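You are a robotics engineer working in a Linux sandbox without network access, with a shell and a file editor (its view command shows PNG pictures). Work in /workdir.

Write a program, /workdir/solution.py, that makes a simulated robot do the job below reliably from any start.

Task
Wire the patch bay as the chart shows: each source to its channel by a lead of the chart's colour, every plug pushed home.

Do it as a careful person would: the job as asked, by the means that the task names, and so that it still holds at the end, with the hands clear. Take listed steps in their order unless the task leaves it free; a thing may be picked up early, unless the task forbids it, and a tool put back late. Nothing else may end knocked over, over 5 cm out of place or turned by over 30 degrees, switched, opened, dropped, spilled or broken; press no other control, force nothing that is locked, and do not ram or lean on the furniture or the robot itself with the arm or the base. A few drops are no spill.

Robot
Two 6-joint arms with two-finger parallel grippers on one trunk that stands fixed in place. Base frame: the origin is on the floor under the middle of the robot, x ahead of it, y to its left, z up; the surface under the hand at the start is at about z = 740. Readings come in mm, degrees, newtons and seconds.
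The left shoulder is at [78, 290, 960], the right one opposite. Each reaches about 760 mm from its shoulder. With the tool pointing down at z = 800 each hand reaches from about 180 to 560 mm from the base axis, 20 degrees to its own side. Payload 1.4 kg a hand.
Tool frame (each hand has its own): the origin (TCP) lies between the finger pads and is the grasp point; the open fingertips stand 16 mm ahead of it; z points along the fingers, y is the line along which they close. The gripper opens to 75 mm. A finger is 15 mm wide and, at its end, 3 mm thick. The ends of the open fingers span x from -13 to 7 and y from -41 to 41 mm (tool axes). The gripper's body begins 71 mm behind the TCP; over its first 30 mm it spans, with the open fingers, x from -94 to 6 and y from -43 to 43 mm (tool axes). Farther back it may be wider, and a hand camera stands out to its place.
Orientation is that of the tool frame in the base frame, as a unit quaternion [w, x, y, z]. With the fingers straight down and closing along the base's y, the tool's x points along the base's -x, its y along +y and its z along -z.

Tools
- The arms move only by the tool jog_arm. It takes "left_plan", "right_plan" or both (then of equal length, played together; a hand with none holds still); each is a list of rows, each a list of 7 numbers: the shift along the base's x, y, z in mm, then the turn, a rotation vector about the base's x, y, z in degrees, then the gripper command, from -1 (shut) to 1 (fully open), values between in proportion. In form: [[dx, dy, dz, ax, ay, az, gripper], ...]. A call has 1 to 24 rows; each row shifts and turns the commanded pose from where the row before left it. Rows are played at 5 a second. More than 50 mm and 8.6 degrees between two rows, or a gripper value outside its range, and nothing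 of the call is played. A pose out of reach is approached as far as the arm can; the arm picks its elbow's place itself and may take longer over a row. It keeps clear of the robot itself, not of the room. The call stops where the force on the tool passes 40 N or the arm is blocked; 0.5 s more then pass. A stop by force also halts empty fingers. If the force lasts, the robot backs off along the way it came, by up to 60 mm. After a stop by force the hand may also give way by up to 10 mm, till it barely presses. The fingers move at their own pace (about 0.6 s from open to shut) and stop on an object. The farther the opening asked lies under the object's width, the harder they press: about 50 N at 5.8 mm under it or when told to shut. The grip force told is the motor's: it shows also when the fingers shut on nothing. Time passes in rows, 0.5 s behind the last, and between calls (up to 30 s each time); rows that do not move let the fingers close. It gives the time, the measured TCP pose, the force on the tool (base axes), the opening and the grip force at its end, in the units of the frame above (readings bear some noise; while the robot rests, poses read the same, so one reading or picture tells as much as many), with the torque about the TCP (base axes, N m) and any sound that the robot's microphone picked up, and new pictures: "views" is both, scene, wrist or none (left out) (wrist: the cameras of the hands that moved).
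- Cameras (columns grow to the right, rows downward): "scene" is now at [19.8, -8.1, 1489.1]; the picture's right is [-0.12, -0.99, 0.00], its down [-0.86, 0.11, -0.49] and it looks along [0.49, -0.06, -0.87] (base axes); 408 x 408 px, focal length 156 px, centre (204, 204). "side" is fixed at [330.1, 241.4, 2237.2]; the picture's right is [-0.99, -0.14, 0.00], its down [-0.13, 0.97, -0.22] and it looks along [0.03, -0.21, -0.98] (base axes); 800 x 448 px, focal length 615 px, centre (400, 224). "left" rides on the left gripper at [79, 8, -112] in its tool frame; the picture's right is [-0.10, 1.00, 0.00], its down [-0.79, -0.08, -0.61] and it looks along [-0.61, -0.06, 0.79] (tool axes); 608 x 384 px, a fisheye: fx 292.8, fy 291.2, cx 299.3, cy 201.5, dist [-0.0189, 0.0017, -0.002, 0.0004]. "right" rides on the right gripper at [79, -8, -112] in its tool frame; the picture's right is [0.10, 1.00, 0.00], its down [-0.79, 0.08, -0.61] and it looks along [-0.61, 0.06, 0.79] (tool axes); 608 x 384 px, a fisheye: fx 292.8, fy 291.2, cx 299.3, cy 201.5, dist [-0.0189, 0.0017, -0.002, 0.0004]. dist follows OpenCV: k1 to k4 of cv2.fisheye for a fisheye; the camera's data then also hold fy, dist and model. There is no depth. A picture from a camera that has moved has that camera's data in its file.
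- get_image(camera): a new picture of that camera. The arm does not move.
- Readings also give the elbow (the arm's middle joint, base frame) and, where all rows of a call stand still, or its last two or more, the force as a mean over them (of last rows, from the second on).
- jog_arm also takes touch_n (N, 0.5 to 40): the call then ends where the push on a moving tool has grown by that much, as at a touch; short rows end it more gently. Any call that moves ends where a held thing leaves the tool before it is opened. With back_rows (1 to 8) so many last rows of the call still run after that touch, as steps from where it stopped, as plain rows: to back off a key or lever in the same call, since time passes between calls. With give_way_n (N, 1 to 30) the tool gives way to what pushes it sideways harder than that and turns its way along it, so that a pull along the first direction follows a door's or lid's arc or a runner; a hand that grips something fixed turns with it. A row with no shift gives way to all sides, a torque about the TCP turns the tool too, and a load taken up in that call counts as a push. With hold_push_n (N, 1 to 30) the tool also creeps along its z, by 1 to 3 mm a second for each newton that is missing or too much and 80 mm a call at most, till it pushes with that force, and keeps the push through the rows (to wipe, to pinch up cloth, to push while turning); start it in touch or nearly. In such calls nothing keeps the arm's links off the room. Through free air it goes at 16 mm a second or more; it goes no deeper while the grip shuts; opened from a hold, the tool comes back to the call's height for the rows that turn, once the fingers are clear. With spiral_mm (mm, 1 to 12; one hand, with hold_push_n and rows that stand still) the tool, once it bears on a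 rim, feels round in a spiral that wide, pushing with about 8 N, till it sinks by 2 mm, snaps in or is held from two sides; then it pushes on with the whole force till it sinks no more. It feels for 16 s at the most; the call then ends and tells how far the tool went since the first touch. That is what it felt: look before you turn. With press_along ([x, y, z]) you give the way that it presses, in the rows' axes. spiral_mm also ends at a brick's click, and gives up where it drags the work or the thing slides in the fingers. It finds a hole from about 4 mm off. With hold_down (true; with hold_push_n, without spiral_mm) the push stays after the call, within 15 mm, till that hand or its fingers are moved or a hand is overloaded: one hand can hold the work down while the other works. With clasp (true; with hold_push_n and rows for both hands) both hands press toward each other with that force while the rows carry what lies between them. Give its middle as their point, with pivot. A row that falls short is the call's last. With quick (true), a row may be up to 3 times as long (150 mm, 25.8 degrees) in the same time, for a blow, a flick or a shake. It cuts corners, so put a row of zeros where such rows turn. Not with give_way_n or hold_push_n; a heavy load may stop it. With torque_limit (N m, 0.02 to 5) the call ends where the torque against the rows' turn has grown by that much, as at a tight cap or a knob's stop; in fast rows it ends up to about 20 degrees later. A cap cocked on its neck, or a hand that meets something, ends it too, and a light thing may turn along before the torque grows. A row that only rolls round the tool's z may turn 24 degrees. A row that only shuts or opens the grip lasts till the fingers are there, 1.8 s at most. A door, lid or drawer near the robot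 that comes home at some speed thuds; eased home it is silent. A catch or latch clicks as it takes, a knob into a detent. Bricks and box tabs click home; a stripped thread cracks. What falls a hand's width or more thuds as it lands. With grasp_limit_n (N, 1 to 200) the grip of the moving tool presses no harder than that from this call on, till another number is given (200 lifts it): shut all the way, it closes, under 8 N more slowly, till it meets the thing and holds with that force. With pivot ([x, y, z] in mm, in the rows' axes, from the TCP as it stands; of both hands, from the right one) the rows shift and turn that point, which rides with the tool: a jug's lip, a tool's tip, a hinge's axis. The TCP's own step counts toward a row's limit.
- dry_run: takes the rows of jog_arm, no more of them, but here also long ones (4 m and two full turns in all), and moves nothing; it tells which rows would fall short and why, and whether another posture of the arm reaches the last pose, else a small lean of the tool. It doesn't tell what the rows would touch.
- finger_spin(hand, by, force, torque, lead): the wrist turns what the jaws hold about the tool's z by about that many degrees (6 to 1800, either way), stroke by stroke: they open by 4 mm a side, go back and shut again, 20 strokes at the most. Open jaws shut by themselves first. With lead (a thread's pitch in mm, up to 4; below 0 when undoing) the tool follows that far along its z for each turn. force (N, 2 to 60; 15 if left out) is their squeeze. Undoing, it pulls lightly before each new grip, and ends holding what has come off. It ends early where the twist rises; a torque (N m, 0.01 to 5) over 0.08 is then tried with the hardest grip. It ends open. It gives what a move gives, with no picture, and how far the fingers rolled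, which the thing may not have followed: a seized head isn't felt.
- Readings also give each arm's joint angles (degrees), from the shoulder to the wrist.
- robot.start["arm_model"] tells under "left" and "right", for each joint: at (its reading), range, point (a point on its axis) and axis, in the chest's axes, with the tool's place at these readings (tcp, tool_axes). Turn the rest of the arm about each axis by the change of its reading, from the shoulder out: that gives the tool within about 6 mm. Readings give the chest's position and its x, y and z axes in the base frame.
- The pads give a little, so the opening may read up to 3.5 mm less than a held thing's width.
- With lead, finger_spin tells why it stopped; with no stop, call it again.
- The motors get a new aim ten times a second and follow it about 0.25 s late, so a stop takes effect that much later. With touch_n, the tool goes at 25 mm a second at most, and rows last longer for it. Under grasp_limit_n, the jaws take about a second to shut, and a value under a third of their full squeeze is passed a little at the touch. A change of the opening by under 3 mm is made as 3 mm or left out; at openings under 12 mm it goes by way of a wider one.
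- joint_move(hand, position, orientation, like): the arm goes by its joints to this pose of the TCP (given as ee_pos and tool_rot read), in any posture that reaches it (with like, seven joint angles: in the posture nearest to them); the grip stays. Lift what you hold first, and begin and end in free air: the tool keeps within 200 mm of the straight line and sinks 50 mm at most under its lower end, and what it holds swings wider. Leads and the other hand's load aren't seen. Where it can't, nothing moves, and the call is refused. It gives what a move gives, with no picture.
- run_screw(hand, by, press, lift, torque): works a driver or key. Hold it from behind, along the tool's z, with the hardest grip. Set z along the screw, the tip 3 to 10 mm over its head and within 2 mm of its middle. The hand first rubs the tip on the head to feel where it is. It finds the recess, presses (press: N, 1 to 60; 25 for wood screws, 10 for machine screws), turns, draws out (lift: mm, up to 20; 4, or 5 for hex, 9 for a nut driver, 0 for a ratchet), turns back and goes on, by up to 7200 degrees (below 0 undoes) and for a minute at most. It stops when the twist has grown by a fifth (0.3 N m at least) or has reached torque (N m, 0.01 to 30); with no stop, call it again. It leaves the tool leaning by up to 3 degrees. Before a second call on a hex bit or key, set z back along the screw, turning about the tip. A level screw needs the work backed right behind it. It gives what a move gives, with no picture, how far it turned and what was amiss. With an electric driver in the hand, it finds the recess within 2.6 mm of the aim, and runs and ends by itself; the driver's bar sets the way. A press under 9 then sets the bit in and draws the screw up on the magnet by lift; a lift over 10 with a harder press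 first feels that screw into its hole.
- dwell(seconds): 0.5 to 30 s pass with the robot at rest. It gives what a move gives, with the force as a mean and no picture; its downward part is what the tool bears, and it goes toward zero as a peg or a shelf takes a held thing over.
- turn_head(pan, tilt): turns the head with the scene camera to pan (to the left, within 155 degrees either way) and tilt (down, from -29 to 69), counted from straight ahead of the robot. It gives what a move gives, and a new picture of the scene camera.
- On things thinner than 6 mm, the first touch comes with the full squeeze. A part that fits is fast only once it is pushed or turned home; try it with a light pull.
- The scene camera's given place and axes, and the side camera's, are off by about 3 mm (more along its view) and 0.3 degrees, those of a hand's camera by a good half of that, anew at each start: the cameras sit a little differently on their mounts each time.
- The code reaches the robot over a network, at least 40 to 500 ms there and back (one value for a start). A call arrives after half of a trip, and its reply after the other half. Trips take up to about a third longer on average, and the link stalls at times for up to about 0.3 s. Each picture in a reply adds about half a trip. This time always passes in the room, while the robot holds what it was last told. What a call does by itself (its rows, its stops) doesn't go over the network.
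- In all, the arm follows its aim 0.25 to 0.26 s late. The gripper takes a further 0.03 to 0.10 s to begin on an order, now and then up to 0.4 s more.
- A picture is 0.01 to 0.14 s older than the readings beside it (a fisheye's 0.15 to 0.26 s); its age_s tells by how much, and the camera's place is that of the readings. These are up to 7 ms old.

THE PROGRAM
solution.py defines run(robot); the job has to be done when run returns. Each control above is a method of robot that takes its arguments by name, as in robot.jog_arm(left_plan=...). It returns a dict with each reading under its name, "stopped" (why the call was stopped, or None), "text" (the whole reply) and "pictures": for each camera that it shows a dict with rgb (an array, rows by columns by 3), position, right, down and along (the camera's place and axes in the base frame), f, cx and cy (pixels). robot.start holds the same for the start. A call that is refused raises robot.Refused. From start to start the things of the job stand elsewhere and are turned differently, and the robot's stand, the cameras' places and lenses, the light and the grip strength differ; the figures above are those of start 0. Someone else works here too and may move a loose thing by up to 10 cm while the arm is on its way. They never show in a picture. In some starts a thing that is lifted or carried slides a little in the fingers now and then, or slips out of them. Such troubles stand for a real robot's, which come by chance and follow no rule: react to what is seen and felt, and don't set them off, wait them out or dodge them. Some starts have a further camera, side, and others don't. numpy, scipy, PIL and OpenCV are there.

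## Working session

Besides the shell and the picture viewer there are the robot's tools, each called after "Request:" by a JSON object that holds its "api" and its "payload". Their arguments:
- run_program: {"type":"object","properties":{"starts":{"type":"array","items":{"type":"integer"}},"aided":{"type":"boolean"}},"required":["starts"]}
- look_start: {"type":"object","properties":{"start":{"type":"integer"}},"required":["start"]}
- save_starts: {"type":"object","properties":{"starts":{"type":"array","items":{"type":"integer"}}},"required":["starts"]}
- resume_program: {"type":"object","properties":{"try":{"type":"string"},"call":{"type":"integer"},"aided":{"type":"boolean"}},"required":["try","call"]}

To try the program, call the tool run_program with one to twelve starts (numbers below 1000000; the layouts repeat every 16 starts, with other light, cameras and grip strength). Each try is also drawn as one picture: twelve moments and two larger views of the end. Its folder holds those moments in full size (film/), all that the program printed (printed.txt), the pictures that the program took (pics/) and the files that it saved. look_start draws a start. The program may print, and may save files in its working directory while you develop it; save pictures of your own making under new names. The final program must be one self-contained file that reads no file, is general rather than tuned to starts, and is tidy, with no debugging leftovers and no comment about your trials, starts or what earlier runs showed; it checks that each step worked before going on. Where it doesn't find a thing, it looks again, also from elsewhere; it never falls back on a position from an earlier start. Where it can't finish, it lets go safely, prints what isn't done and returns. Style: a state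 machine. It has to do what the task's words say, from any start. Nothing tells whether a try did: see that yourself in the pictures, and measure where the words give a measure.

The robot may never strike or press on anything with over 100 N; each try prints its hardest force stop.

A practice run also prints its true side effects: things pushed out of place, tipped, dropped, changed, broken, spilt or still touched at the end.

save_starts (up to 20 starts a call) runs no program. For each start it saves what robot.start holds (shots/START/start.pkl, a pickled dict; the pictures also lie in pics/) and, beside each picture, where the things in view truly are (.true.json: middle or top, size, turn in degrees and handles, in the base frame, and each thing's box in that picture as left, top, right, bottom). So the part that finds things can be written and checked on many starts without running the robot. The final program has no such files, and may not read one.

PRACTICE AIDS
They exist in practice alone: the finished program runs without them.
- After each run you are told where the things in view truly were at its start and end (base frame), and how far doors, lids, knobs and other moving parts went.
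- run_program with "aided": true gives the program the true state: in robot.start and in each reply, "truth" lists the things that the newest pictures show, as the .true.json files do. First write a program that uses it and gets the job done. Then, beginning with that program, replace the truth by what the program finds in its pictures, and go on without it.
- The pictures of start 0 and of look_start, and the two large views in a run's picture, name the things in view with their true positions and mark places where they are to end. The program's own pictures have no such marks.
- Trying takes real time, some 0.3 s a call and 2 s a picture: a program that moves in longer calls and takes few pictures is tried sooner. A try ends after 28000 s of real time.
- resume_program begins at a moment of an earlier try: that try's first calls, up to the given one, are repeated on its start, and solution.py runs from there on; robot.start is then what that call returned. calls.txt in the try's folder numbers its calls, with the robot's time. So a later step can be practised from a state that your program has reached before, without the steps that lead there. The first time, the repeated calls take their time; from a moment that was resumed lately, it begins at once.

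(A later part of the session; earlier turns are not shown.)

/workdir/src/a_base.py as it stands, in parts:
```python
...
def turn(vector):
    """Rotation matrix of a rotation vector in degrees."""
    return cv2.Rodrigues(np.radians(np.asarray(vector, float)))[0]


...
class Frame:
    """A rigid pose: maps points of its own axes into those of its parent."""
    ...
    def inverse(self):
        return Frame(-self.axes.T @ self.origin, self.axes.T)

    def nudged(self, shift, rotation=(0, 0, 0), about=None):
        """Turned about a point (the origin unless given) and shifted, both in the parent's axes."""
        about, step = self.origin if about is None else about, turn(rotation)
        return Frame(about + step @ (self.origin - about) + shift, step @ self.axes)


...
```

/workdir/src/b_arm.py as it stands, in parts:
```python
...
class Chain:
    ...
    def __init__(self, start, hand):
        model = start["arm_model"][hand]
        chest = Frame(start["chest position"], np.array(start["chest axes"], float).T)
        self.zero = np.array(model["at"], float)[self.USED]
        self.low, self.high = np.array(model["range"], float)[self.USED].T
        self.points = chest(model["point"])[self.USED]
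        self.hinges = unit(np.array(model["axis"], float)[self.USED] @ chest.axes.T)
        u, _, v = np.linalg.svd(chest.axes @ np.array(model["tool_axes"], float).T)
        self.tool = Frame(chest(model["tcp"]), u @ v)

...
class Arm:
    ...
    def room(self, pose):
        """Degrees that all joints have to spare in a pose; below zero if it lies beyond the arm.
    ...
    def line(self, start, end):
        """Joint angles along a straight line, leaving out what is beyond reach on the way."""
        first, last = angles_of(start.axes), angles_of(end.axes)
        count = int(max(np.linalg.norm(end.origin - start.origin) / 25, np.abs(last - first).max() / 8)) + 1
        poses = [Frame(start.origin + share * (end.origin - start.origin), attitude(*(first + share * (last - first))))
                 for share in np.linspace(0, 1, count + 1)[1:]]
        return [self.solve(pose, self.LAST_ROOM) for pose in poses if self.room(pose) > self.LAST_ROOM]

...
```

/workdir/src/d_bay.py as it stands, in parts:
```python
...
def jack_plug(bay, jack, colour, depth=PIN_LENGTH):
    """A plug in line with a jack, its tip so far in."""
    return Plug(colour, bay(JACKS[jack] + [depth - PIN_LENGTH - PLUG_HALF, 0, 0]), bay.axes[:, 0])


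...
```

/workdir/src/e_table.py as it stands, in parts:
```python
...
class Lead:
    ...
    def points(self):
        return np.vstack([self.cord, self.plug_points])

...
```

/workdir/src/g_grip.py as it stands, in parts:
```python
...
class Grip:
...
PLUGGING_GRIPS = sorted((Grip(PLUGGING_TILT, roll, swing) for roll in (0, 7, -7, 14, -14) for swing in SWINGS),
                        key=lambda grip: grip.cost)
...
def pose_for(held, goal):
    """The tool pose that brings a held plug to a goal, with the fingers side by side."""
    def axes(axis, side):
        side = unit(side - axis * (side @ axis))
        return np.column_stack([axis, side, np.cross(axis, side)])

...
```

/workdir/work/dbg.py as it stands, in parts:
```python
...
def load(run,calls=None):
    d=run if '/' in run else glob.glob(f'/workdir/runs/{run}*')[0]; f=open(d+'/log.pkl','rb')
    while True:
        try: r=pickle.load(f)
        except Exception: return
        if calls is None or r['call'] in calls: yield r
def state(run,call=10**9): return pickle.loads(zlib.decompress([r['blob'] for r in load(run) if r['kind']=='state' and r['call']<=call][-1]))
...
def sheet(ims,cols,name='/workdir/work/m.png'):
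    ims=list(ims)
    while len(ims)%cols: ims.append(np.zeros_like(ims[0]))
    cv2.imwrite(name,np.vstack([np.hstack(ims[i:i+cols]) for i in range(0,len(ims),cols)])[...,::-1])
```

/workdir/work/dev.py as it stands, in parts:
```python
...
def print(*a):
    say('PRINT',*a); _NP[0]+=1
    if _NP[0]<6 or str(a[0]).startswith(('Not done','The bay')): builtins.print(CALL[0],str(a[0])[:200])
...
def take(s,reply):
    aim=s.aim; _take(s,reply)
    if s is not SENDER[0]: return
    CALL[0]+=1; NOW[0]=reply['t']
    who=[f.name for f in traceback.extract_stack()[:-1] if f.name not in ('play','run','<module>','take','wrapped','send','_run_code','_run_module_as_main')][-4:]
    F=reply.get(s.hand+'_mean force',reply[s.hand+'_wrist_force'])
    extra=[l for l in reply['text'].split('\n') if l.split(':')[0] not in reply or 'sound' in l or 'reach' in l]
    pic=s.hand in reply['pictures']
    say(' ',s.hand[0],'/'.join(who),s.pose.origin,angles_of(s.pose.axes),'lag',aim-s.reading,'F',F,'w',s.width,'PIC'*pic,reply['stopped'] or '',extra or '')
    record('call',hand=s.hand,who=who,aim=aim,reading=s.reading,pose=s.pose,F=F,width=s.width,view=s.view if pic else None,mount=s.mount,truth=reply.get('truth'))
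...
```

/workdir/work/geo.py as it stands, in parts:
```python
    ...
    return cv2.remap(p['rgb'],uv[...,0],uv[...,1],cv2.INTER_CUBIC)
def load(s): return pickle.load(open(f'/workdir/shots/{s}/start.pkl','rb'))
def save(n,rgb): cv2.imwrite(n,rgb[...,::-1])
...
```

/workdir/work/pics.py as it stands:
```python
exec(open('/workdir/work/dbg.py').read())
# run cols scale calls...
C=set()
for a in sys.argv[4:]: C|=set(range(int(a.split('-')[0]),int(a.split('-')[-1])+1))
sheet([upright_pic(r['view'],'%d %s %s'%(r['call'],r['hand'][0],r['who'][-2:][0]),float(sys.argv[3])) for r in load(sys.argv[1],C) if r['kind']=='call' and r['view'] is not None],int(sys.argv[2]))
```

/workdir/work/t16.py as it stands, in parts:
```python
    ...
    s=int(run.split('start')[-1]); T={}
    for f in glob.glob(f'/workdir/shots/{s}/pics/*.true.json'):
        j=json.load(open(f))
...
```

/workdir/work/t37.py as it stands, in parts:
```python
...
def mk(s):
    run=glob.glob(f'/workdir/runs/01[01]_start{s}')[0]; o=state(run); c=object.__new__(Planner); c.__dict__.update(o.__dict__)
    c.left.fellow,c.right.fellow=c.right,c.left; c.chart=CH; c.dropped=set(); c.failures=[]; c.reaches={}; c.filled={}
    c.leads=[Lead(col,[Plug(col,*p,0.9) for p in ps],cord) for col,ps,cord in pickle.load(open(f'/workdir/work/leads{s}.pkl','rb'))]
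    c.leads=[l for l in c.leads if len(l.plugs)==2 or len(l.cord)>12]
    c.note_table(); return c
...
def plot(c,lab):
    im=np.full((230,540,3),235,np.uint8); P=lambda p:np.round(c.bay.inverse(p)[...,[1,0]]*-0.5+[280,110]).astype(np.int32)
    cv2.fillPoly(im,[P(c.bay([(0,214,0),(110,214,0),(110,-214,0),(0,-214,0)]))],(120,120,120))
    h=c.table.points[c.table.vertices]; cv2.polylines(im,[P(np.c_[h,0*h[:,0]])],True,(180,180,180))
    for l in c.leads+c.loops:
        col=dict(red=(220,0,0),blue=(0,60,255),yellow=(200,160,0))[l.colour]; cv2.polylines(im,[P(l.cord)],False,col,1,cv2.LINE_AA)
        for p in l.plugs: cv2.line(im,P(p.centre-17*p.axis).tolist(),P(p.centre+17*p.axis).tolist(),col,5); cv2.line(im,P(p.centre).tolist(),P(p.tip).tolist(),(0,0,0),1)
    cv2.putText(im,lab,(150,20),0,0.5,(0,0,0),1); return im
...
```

View /workdir/work/m.png

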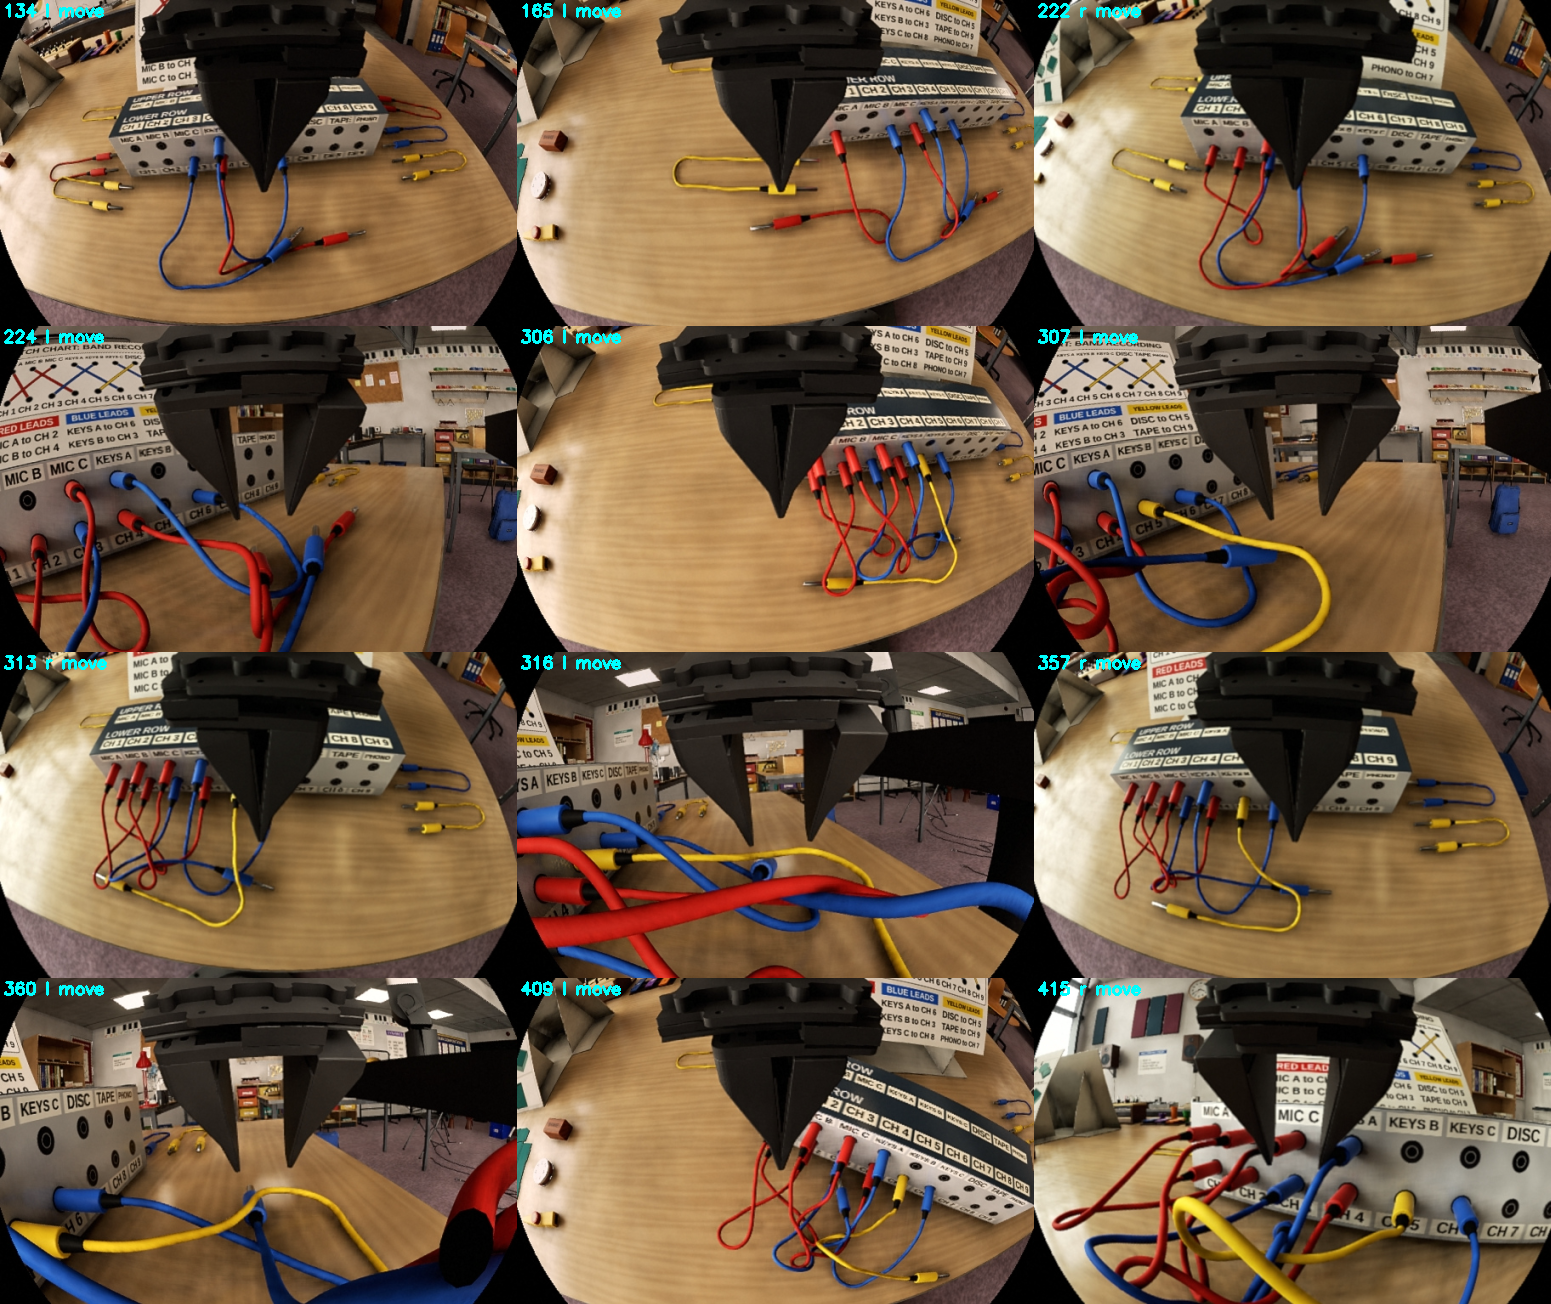

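```bash
cd /workdir; ls work/leads*.pkl; ls shots | head -30; python3 - <<'E'
import json,glob
f=sorted(glob.glob('/workdir/shots/0/pics/*.true.json'))
print(f)
d=json.load(open(f[0])); print(json.dumps(d)[:1500])
E
python3 - <<'E'
exec(open('/workdir/work/dbg.py').read())
for r in load('019_start3',[134]):
    if r['kind']=='call':
        for t in r['truth']: print(t)
E
```

```text
work/leads0.pkl
work/leads1.pkl
work/leads10.pkl
work/leads11.pkl
work/leads12.pkl
work/leads13.pkl
work/leads2.pkl
work/leads3.pkl
work/leads4.pkl
work/leads5.pkl
work/leads6.pkl
work/leads7.pkl
work/leads8.pkl
work/leads9.pkl
0
1
10
11
12
13
14
15
2
3
4
5
6
7
8
9
['/workdir/shots/0/pics/000_left.true.json', '/workdir/shots/0/pics/000_right.true.json', '/workdir/shots/0/pics/000_scene.true.json', '/workdir/shots/0/pics/000_side.true.json']
{"time_s": 0.0, "things": [{"name": "red patch lead", "centre": [504.0, 341.0, 743.0], "corners": [[480.0, 389.0, 742.0], [495.0, 270.0, 747.0], [535.0, 276.0, 747.0], [515.0, 396.0, 742.0]], "top_z": 747.0, "box": [410, 191, 456, 218]}, {"name": "red patch plug", "centre": [540.0, 241.0, 747.0], "size": [14.0, 14.0, 76.0], "yaw": 129.0, "tilt": 90, "foot_top_z": [740.0, 754.0], "box": [343, 223, 374, 234]}, {"name": "red patch plug", "centre": [501.0, 234.0, 747.0], "size": [14.0, 14.0, 76.0], "yaw": 145.0, "tilt": 90, "foot_top_z": [740.0, 754.0], "box": [339, 205, 371, 216]}, {"name": "red patch lead", "centre": [337.0, -376.0, 743.0], "corners": [[302.0, -313.0, 747.0], [335.0, -436.0, 742.0], [361.0, -431.0, 742.0], [341.0, -304.0, 747.0]], "top_z": 747.0, "box": [22, 129, 58, 169]}, {"name": "red patch plug", "centre": [333.0, -269.0, 747.0], "size": [14.0, 14.0, 76.0], "yaw": 132.0, "tilt": 90, "foot_top_z": [740.0, 754.0], "box": [55, 133, 79, 151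]}, {"name": "red patch plug", "centre": [294.0, -278.0, 747.0], "size": [14.0, 14.0, 76.0], "yaw": 159.0, "tilt": 90, "foot_top_z": [740.0, 754.0], "box": [46, 114, 69, 134]}, {"name": "red patch lead", "centre": [636.0, -510.0, 743.0], "corners": [[618.0, -567.0, 742.0], [645.0, -570.0, 742.0], [658.0, -442.0, 747.0], [618.0, -440.0, 747.0]], "top_z": 747.0, "box": [46, 249, 78, 268]}, {"name": "red patch plug", "centre": [659.0, -406.0, 747.0], "size": [14.0, 14.0, 76.0], "yaw": 117.0, "tilt": 90, "foot_top_z": [740.0, 754
{'name': 'red patch lead', 'centre': [514.0, 350.0, 743.0], 'corners': [[495.0, 400.0, 742.0], [498.0, 280.0, 747.0], [538.0, 283.0, 747.0], [529.0, 404.0, 742.0]], 'top_z': 747.0}
{'name': 'red patch plug', 'centre': [540.0, 247.0, 747.0], 'size': [14.0, 14.0, 76.0], 'yaw': 50.0, 'tilt': 90, 'foot_top_z': [740.0, 754.0]}
{'name': 'red patch plug', 'centre': [500.0, 244.0, 747.0], 'size': [14.0, 14.0, 76.0], 'yaw': 168.0, 'tilt': 90, 'foot_top_z': [740.0, 754.0]}
{'name': 'red patch lead', 'centre': [355.0, -24.0, 762.0], 'corners': [[313.0, 8.0, 767.0], [348.0, -113.0, 747.0], [445.0, 5.0, 774.0], [445.0, 5.0, 774.0]], 'top_z': 785.0}
{'name': 'red patch plug', 'centre': [481.0, 5.0, 774.0], 'size': [14.0, 14.0, 76.0], 'yaw': -88.0, 'tilt': 90, 'foot_top_z': [766.0, 782.0]}
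{'name': 'red patch plug', 'centre': [350.0, -149.0, 747.0], 'size': [14.0, 14.0, 76.0], 'yaw': -176.0, 'tilt': 90, 'foot_top_z': [739.0, 755.0]}
{'name': 'red patch lead', 'centre': [625.0, -451.0, 743.0], 'corners': [[596.0, -503.0, 742.0], [623.0, -511.0, 742.0], [660.0, -388.0, 747.0], [621.0, -379.0, 747.0]], 'top_z': 747.0}
{'name': 'red patch plug', 'centre': [667.0, -352.0, 747.0], 'size': [14.0, 14.0, 76.0], 'yaw': 106.0, 'tilt': 90, 'foot_top_z': [740.0, 754.0]}
{'name': 'red patch plug', 'centre': [628.0, -344.0, 747.0], 'size': [14.0, 14.0, 76.0], 'yaw': 133.0, 'tilt': 90, 'foot_top_z': [740.0, 754.0]}
{'name': 'blue patch lead', 'centre': [343.0, 45.0, 754.0], 'corners': [[298.0, 67.0, 742.0], [325.0, -43.0, 753.0], [444.0, 49.0, 774.0], [334.0, 91.0, 753.0]], 'top_z': 774.0}
{'name': 'blue patch plug', 'centre': [480.0, 50.0, 774.0], 'size': [14.0, 14.0, 76.0], 'yaw': -89.0, 'tilt': 90, 'foot_top_z': [766.0, 782.0]}
{'name': 'blue patch plug', 'centre': [348.0, -71.0, 750.0], 'size': [14.0, 14.0, 76.0], 'yaw': -135.0, 'tilt': 86, 'foot_top_z': [738.0, 762.0]}
{'name': 'blue patch lead', 'centre': [542.0, -421.0, 743.0], 'corners': [[517.0, -354.0, 747.0], [533.0, -478.0, 742.0], [561.0, -475.0, 742.0], [557.0, -351.0, 747.0]], 'top_z': 747.0}
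{'name': 'blue patch plug', 'centre': [553.0, -315.0, 747.0], 'size': [14.0, 14.0, 76.0], 'yaw': 20.0, 'tilt': 90, 'foot_top_z': [740.0, 754.0]}
{'name': 'blue patch plug', 'centre': [514.0, -318.0, 747.0], 'size': [14.0, 14.0, 76.0], 'yaw': 113.0, 'tilt': 90, 'foot_top_z': [740.0, 754.0]}
{'name': 'blue patch lead', 'centre': [383.0, -35.0, 771.0], 'corners': [[340.0, -12.0, 756.0], [338.0, -48.0, 747.0], [447.0, -83.0, 774.0], [445.0, 5.0, 810.0]], 'top_z': 810.0}
```

```bash
cd /workdir; cat > work/t45.py <<'E'
exec(open('/workdir/work/t37.py').read().split("if __name__")[0])
ims=[]
for s in range(14):
    c=mk(s); im=plot(c,'start %d bay %d %d'%(s,*c.bay.origin[:2])); 
    for a in c.arms:
        p=np.round(c.bay.inverse(a.chain.points[0])[[1,0]]*-0.5+[280,110]).astype(int)
    ims.append(im)
sheet(ims,3)
E
python3 work/t45.py
```

```text
(no output)
```

View /workdir/work/m.png

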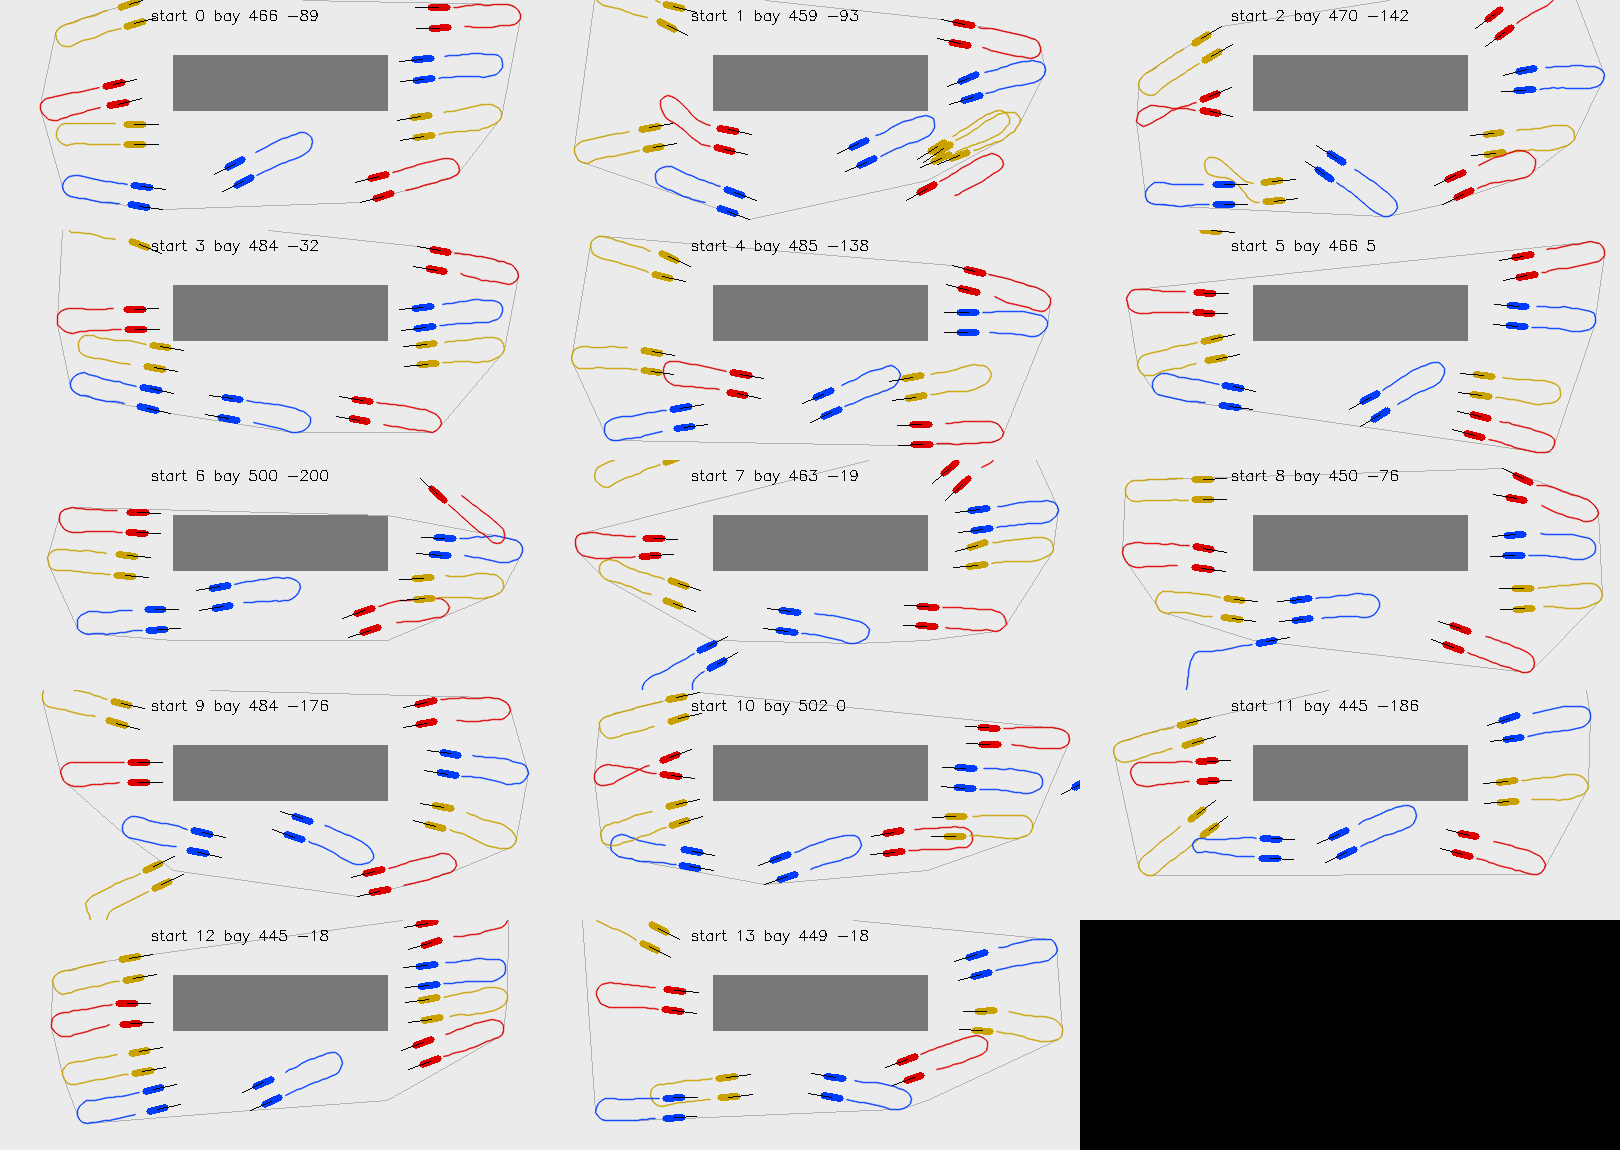

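```bash
cd /workdir; cat > work/t46.py <<'E'
exec(open('/workdir/work/dbg.py').read())
import json
ims=[]
for s in range(16):
    st=pickle.load(open(f'/workdir/shots/{s}/start.pkl','rb'))
    P=st['pictures']; name='side' if 'side' in P else 'scene'; p=P[name]
    th=[t for f in glob.glob(f'/workdir/shots/{s}/pics/*.true.json') for t in json.load(open(f))['things'] if 'bay' in t['name']]
    c=th[0].get('centre') if th else [520,-90,0]
    y,x=np.meshgrid(np.arange(900,-650,-3.0),np.arange(420,-400,-3.0))
    pts=np.stack([x+470,y+c[1],0*x+740],-1)-np.array(p['position'])
    u=pts@np.array(p['right'])/(pts@np.array(p['along']))*p['f']+p['cx']; v=pts@np.array(p['down'])/(pts@np.array(p['along']))*p['f']+p['cy']
    im=cv2.remap(np.asarray(p['rgb']),u.astype(np.float32),v.astype(np.float32),cv2.INTER_CUBIC)
    for yy in (500,600,700,-500): cv2.line(im,(int((900-yy)/3),0),(int((900-yy)/3),8),(0,255,0),1);cv2.line(im,(int((900-yy)/3),200),(int((900-yy)/3),280),(0,255,0),1)
    cv2.putText(im,f'{s} {name} {c[:2]}',(3,20),0,0.5,(0,255,255),1); ims.append(im)
sheet(ims,3)
E
python3 work/t46.py
```

```text
(no output)
```

View /workdir/work/m.png

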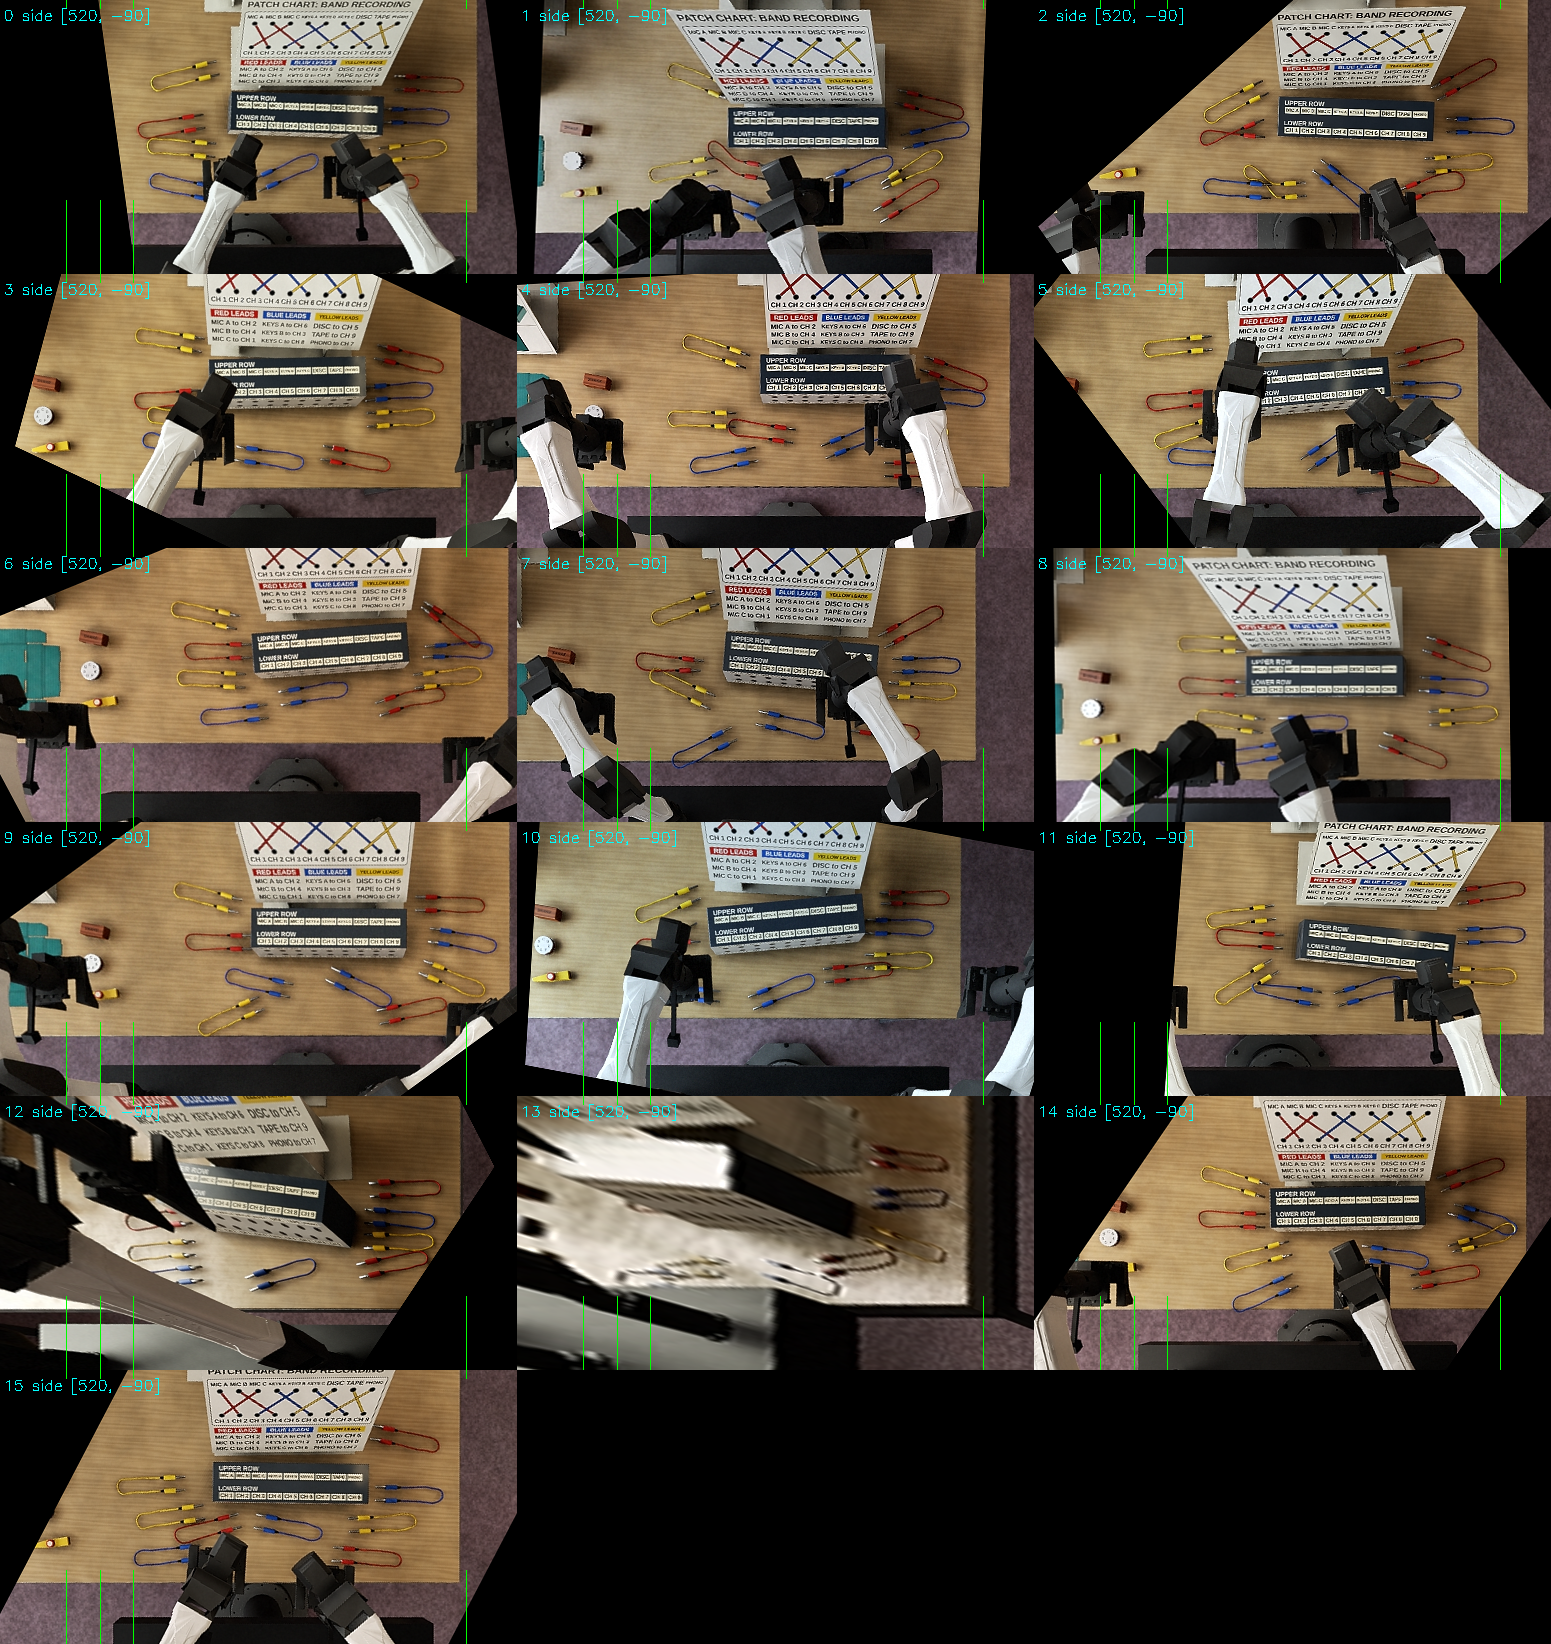

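```bash
cd /workdir; cat > work/t47.py <<'E'
exec(open('/workdir/work/dbg.py').read())
J=state('019_start3',30)
for a in J.arms: a.offsets=np.zeros(6)
held=PLUGGING_GRIPS[0].held('red')
def rolled(bay,jack,depth,roll):
    p=jack_plug(bay,jack,'red',depth); return pose_for(held,p).nudged(0,roll*bay.axes[:,0],p.centre)
for bx,by,yaw in ((445,-190,0),(500,-190,0),(470,-90,0),(445,0,0),(500,0,0),(470,-90,6),(470,-90,-6)):
    bay=Frame([bx,by,740],turn([0,0,yaw])); print('bay',bx,by,yaw)
    for arm in (J.left,J.right):
        for roll in (-50,0,50):
            print('  ',arm.hand[0],'%3d'%roll,' '.join('%4d'%min(arm.room(rolled(bay,j,d,roll)) for d in (-22,30)) for j in range(9,18)))
print(rolled(bay,9,0,50)([0,0,-100])-rolled(bay,9,0,50).origin)
E
python3 work/t47.py
```

```text
bay 445 -190 0
   l -50   12   12   12   12   12   12   12   12  -90
   l   0   12   12   12   12   12  -90  -90  -90  -90
   l  50  -90  -90  -90  -90  -90  -90  -90  -90  -90
   r -50   12   12   12   12   12   12   12   12    7
   r   0   12   12   12   12   12    8    6    6    8
   r  50   12    9    6    4    4    7   12   12   12
bay 500 -190 0
   l -50   25   30   35   40   40   40   40   12  -90
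   l   0   40   40   40   29  -90  -90  -90  -90  -90
   l  50  -90  -90  -90  -90  -90  -90  -90  -90  -90
   r -50   14   20   20   20   21   23   27   23   19
   r   0   40   40   36   30   24   21   19   19   21
   r  50   23   20   18   17   17   19   23   27   24
bay 470 -90 0
   l -50   12   16   19   24   25   25   25   25   25
   l   0   25   25   25   25   25   25   13  -90  -90
   l  50   20   20    5  -90  -90  -90  -90  -90  -90
   r -50  -90  -90    8   20   20   20   20   22   24
   r   0   25   25   25   25   25   25   19   15   12
   r  50   25   24   19   15   12   10    9   11   15
bay 445 0 0
   l -50    4    4    7   11   12   12   12   12   12
   l   0   12   12   12   12   12   12   12   12   12
   l  50   12   12   12   12    7  -90  -90  -90  -90
   r -50  -90  -90  -90  -90    6   12   12   12   12
   r   0   12   12   12   12   12   12   12   12   12
   r  50   12   12   12   12   12   11    7    4    4
bay 500 0 0
   l -50   16   17   19   21   24   28   33   39   40
   l   0   26   31   39   40   40   40   40   38  -90
   l  50   21   20   20   20  -90  -90  -90  -90  -90
   r -50  -90  -90  -90  -90  -90   20   20   20   21
   r   0  -90   38   40   40   40   40   39   32   26
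   r  50   40   39   33   28   24   21   19   17   16
bay 470 -90 6
   l -50    7   12   19   21   24   26   28   30   33
   l   0   16   18   21   23   25   27  -90  -90  -90
   l  50   18    6  -90  -90  -90  -90  -90  -90  -90
   r -50  -90  -90   19   20   20   21   22   25   22
   r   0   16   18   21   23   25   23   19   17   16
   r  50   18   20   19   17   14   14   16   19   25
bay 470 -90 -6
   l -50   19   21   23   25   27   24   22   20   18
   l   0   33   32   30   27   25   23   21  -90  -90
   l  50   20   20   20  -90  -90  -90  -90  -90  -90
   r -50  -90  -90  -90    8   20   20   20   20   18
   r   0   34   32   30   27   25   23   20   14    9
   r  50   33   27   21   15   10    7    4    4    6
[-72.5  -49.62  47.77]
```

```bash
cd /workdir; awk -F'[][ ]' '($2>=128 && $2<=187)' runs/019_start0/out.txt | grep -v LEADS | grep -vE "relax|let_go" | cut -c1-215; python3 work/pics.py 019_start0 4 0.62 134-150 154 157 160-165 297-302 354 360 773
```

```text
[128 385s]   r enter_state/enter/move/follow [387.1 -38.7 823.1] [-1.1 43.9 -0.1] lag [-0.3  1.2  0.6 -0.9  0.9 -0.8] F [-0.9, 0.0, 2.4] w 12.4   
[129 388s]   r enter_state/enter/settle [401.3 -36.9 820.8] [-0.3 43.2  0.2] lag [-0.4  1.1 -0.8  0.5 -0.6 -0.6] F [-3.94, -2.65, 1.15] w 12.4 PIC  
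[129 388s] TIP 3 [-9.1  4.6 -3.7] held [ 1.  -0.1  0.5] pitch -2.5 yaw -0.9 q 0.65 dir [ 4.4 -3. ] bay [470.7 -86.9 793.9] -3.8
[130 391s]   r enter_state/enter/settle [403.4 -40.  821.5] [-2.8 44.4 -0.2] lag [-0.4  1.1 -0.8 -0.9 -0.4 -0.7] F [-3.04, -1.81, 1.27] w 12.4 PIC  
[130 391s] TIP 3 [-3.5  1.6  1.1] held [ 1.5 -0.   0.6] pitch -2.3 yaw -1.2 q 0.67 dir [-0.6  0.9] bay [467.8 -89.8 791.9] -3.7
[131 394s]   r enter_state/enter/settle [402.2 -41.9 821. ] [-2.2 44.   0. ] lag [-0.4  1.2 -1.  -0.5 -0.3 -0.4] F [-3.07, -1.82, 1.75] w 12.4 PIC  
[131 394s] TIP 3 [-4.7  0.3  0.3] held [ 1.7 -0.1  0.6] pitch -2.2 yaw -1.1 q 0.66 dir [0.7 0.2] bay [468.2 -89.6 791.7] -3.6
[132 396s]   r enter_state/enter [410.8 -43.5 820.2] [-2.4 44.   0. ] lag [-0.4  1.3 -1.3 -0.4 -0.4 -0.6] F [-3.3, -2.6, 2.0] w 12.4   
[133 397s]   r enter_state/enter/press [421.5 -40.7 819.9] [-2.6 44.2  1.5] lag [-1.2  0.5 -1.9 -4.3  2.8 -0.8] F [-7.65, -3.65, -0.17] w 12.4 PIC  
[133 397s] TIP 3 [14.5  0.   0.7] held [ 0.8 -0.1  1. ] pitch -2.0 yaw -0.9 q 0.69 dir [-0.1  1.5] bay [467.4 -86.9 790.8] -3.4
[133 397s] STATE seat_state
[134 403s]   l seat/hold_bay/move/follow [532.9  84.5 898. ] [-92.8  24.5   0.1] lag [ 0.3  1.8 -1.4  0.8  0.2  0.3] F [-1.4, 0.6, 1.5] w 0.0   
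[135 405s]   l seat/hold_bay/move/follow [529.5  87.9 855.6] [-92.6  24.7  -0.9] lag [-0.4 -0.3  0.7 -2.3 -0.7 -1.1] F [7.3, -2.6, 3.9] w 0.0   
[136 407s]   l seat_state/seat/hold_bay/press [528.5  84.1 849.4] [-92.9  25.9  -0.7] lag [-0.5  9.4  3.6  3.6  4.9 -0.6] F [1.4, -0.8, 24.6] w 0.0   
[137 411s]   r seat_state/seat/press [433.  -42.2 820.1] [-3.8 44.2  0.9] lag [ -2.9  -0.8  -1.7 -13.8   7.1  -0.8] F [-12.16, 3.35, -0.44] w 12.4 PIC  
[137 411s] TIP 3 [22.3 -0.   0.4] held [-0.5 -0.1  1.2] pitch -2.4 yaw -0.9 q 0.69 dir [-1.4  0.3] bay [469.6 -89.1 791.2] -3.8
[138 415s]   r seat_state/seat/press [441.6 -43.7 820.4] [-4.5 44.1  0.2] lag [ -4.3  -1.1  -3.2 -19.2  10.4  -0.6] F [-18.5, 3.62, 0.49] w 12.4 PIC  
[138 415s] TIP 3 [28.2  0.   0.5] held [-1.3 -0.1  1.3] pitch -1.8 yaw -0.6 q 0.73 dir [-1.9  0.8] bay [471.4 -90.8 792. ] -4.0
[139 419s]   r seat_state/seat/press [443.8 -44.5 821.3] [-4.6 42.9 -1. ] lag [ -5.3  -0.9  -3.8 -23.7  12.1  -0.7] F [-23.3, 4.82, 1.52] w 12.4 PIC  
[139 419s] TIP 3 [31.1 -0.1 -0.2] held [ 1.1 -0.1  0.8] pitch -0.5 yaw -0.7 q 0.69 dir [-1.9  0.7] bay [472.8 -91.8 792.8] -4.2
[140 424s]   r seat_state/seat/press [444.7 -44.5 821.4] [-4.5 41.6 -2.4] lag [ -5.5  -1.1  -3.8 -24.2  12.4  -0.7] F [-23.55, 4.93, 1.89] w 12.4 PIC  
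[140 424s] TIP 3 [30.6  0.1 -0.2] held [ 0.4 -0.1  1.1] pitch 0.7 yaw -0.5 q 0.70 dir [-1.5  0.4] bay [473.4 -91.8 792.7] -4.1
[145 434s] STATE check_state
[146 436s]   r check_state/release/grip [438.7 -40.3 820.3] [-3.1 40.8 -3.1] lag [-0.1 -0.   0.1 -0.2  0.  -0.1] F [0.37, 1.07, -0.06] w 22.4   
[147 438s]   r check_state/release/follow [417.9 -39.8 887.3] [-3.5 41.  -3.4] lag [ 0.4 -1.3 -1.5  0.9  0.6  0.3] F [0.64, -1.03, -2.87] w 22.4 PIC  
[147 438s] DEPTH 3 27.6739590530226
[147 438s] STATE regrip_state
[148 442s]   r regrip_state/regrip/settle [434.9 -37.4 847.7] [-1.6 41.5  0.2] lag [-0.5  1.2  0.5 -0.6 -0.5  0.3] F [-0.94, 0.73, 2.31] w 25.4 PIC  
[149 444s]   r regrip_state/regrip/settle [433.3 -43.2 822.4] [-1.8 41.9 -0. ] lag [ 0.3  1.3  0.2 -0.4 -0.6  0.5] F [0.3, 0.1, 2.5] w 25.4   
[150 446s]   r regrip_state/regrip/grip [433.1 -41.8 822.4] [-2.7 41.8  1. ] lag [ 0.3  1.3  0.3 -0.5 -0.5  0.1] F [-1.02, -0.95, 2.78] w 11.9 PIC  
[150 446s] TIP 3 [28.9  0.1  0.3] held [ 4.3 -0.1 -1.1] pitch 1.5 yaw -0.8 q 0.66 dir [-1.8  2.5] bay [468.6 -88.6 793. ] -2.5
[150 446s] STATE seat_state
[151 452s]   l seat/hold_bay/move/follow [533.   84.3 896.4] [-93.2  24.8   0.4] lag [ 0.3  2.7 -3.5  2.2  0.4  0.4] F [-8.0, 3.8, -1.4] w 0.0   
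[152 454s]   l seat/hold_bay/move/follow [527.4  87.2 855.9] [-92.5  25.5  -1.9] lag [-0.2  1.5  1.6 -3.3 -0.1 -1.2] F [4.9, -1.9, 8.3] w 0.0   
[153 455s]   l seat_state/seat/hold_bay/press [527.6  83.7 849.5] [-94.4  26.1  -1.1] lag [0.1 9.1 4.4 2.4 5.3 0.1] F [-3.7, 1.6, 22.8] w 0.0   
[154 459s]   r seat_state/seat/press [436.7 -41.8 821.9] [-4.2 40.3  0.9] lag [ -3.   -0.3  -1.8 -16.6   6.6  -0.6] F [-14.64, 2.57, 4.97] w 11.9 PIC  
[154 459s] TIP 3 [30.1  0.3 -0.1] held [ 5.2 -0.1 -1. ] pitch 2.8 yaw -0.5 q 0.65 dir [-1.5  2.5] bay [470.5 -89.  791.4] -3.8
[155 464s]   r seat_state/seat/press [439.3 -43.3 822.9] [-4.6 38.7 -0.2] lag [ -4.7  -0.8  -2.8 -22.7  11.6  -0.9] F [-19.96, 4.07, 3.78] w 11.9 PIC  
[155 464s] TIP 3 [31.5  0.3 -0. ] held [ 6.2 -0.  -0.8] pitch 5.3 yaw -0.5 q 0.68 dir [-1.7  3.6] bay [472.2 -90.8 792.4] -4.1
[160 474s] STATE check_state
[161 476s]   r check_state/release/grip [435.1 -40.5 822.5] [-2.5 38.2 -1.2] lag [-0.1  0.  -0.  -0.1  0.1  0.1] F [-0.5, -0.44, 0.24] w 23.0   
[162 478s]   r check_state/release/follow [416.  -41.6 889.6] [-3.  38.2 -1.9] lag [ 0.4 -1.6 -1.   0.5  0.6  0.5] F [0.8, -0.65, -2.56] w 23.0 PIC  
[162 478s] DEPTH 3 27.54270020849873
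[162 478s] STATE regrip_state
[163 482s]   r regrip_state/regrip/settle [436.1 -39.9 847.7] [-1.5 41.6 -0.2] lag [-0.4  1.2  0.5 -0.8 -0.8 -0.5] F [-0.47, 0.53, 2.06] w 25.9 PIC  
[164 484s]   r regrip_state/regrip/settle [435.5 -41.6 822.9] [-4.1 41.9  0.4] lag [-0.4  1.3  0.5 -0.6 -0.8 -0.9] F [-0.5, 0.8, 2.4] w 25.9   
[165 485s]   r regrip_state/regrip/grip [436.5 -39.3 822.6] [-2.6 41.8  0.6] lag [-0.4  1.3  0.5 -0.2 -0.3 -0.8] F [-0.51, -0.94, 2.48] w 23.2 PIC stopped in row 1 (right hand): the force on the tool passed its limi
[165 485s] PRINT REGRIP: the right arm: stopped in row 1 (right hand): the force on the tool passed its limit at 40 N (the readings are from after the stop); the commanded pose is now the measured one
[165 485s] STATE recover_state
[168 491s]   r recover_state/release/grip [437.1 -37.4 823.3] [-2.6 42.   1.2] lag [-0.  -0.  -0.1  0.3  0.1 -0. ] F [0.37, 1.05, 0.25] w 22.7   
[169 494s]   r recover_state/release/follow [418.8 -38.7 892.3] [-3.1 42.5  0.6] lag [ 0.4 -1.3 -1.1  0.7  0.5  0.5] F [0.74, -0.63, -3.03] w 22.7 PIC  
[169 494s] STATE check_state
[170 496s]   r view_jack/travel/move/follow [371.3 -42.8 896.1] [-3.5 41.8 -1.1] lag [ 0.4  0.9  0.4 -0.9  0.7  0.6] F [0.23, -0.65, 1.48] w 22.7 PIC  
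[170 496s] DEPTH 3 27.972826474553187
[170 496s] STATE regrip_state
[171 499s]   r regrip_state/regrip/settle [432.1 -42.3 844.7] [-1.6 40.6 -0.4] lag [ 0.3  1.1  0.9 -1.4 -1.   0.4] F [0.37, -0.3, 2.28] w 25.7 PIC  
[172 502s]   r regrip_state/regrip/settle [436.3 -44.2 823.8] [-2.1 42.4  0.2] lag [-0.4  1.3  0.6 -0.6  0.9  0.5] F [-0.7, -0.7, 2.1] w 25.7   
[173 504s]   r regrip_state/regrip/grip [437.7 -38.8 824.8] [-4.5 42.7  3.1] lag [-0.5  1.2  0.6 -0.2  0.9 -0.4] F [-1.13, 0.79, 3.23] w 12.2 PIC  
[173 504s] TIP 3 [ 26.1   0.1 -11.5] held [-3.6 -0.1 -8.5] pitch -9.5 yaw -0.0 q 0.67 dir [ -1.7 -13.9] bay [467.3 -84.6 790.8] -3.2
[173 504s] STATE seat_state
[174 509s]   l seat/hold_bay/move/follow [533.   85.3 896.7] [-93.7  24.9   0.2] lag [ 0.4  2.  -2.1  1.1  0.5  0.9] F [-6.9, 3.1, -1.3] w 0.0   
[175 511s]   l seat/hold_bay/move/follow [527.5  86.5 856.6] [-92.5  25.7  -1.2] lag [-0.3  0.4 -0.6 -1.5 -0.1  0.2] F [6.0, -3.1, 5.0] w 0.0   
[176 513s]   l seat_state/seat/hold_bay/press [524.7  83.6 844.8] [-90.6  26.   -2.7] lag [-0.6 10.3  5.1  2.6  5.3 -0.7] F [1.5, -1.6, 28.2] w 0.0   
[177 517s]   r seat_state/seat/press [444.8 -43.  825.3] [-5.1 42.1  1.6] lag [ -3.1  -0.4  -1.8 -16.5   7.2  -0.6] F [-14.09, 2.96, 3.36] w 12.2 PIC  
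[177 517s] TIP 3 [ 31.9  -1.3 -10.2] held [-1.3 -0.3 -8.5] pitch -7.2 yaw -0.5 q 0.65 dir [ -3.1 -11.6] bay [470.6 -88.9 791.4] -3.7
[178 521s]   r seat_state/seat/press [447.8 -44.3 826.6] [-5.  40.8  0.2] lag [ -4.6  -0.8  -3.2 -23.3  11.4  -0.7] F [-20.67, 4.44, 3.71] w 12.2 PIC  
[178 521s] TIP 3 [ 33.7  -1.5 -10.6] held [ 0.3 -0.5 -9. ] pitch -5.2 yaw -0.8 q 0.61 dir [ -3.1 -11.1] bay [472.7 -90.6 792.6] -4.1
[179 525s]   r seat_state/seat/press [449.7 -44.8 827.2] [-5.  39.5 -0.9] lag [ -5.4  -1.2  -4.  -26.5  13.4  -1. ] F [-23.1, 5.27, 1.99] w 12.2 PIC  
[179 525s] TIP 3 [36.6 -1.4 -8.7] held [ 2.7 -0.5 -8.7] pitch -1.3 yaw -0.6 q 0.60 dir [-2.6 -7. ] bay [473.8 -91.5 793.2] -4.2
[180 530s]   r seat_state/seat/press [450.4 -44.5 827.5] [-4.8 37.9 -1.8] lag [ -5.2  -1.2  -3.7 -26.1  13.4  -1.2] F [-22.61, 4.8, 1.44] w 12.2 PIC  
[180 530s] TIP 3 [ 34.4  -1.8 -11.2] held [ 0.5 -0.7 -9.1] pitch -2.1 yaw -1.0 q 0.61 dir [ -3.1 -11.2] bay [473.6 -91.4 793.3] -4.3
[185 540s] STATE check_state
[186 542s]   r check_state/release/grip [444.3 -40.7 826. ] [-3.1 36.8 -2.4] lag [-0.1  0.   0.1 -0.3  0.1 -0.1] F [0.47, 0.78, 0.25] w 23.2   
[187 544s]   r check_state/release/follow [424.4 -41.2 892.3] [-3.4 36.5 -2.7] lag [ 0.5 -1.5 -1.2  0.6  0.8  0.5] F [0.85, -0.83, -2.78] w 23.2 PIC  
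[187 544s] DEPTH 3 30.017272588003436
[187 544s] STATE plan_state
[187 544s] MOVE L2 right red  from (-132,-197,105) grip (42.0, 0, -20) cost 1.2 land (-125,-102,-88) cpu 0.7
[187 544s] STATE pick_state
```

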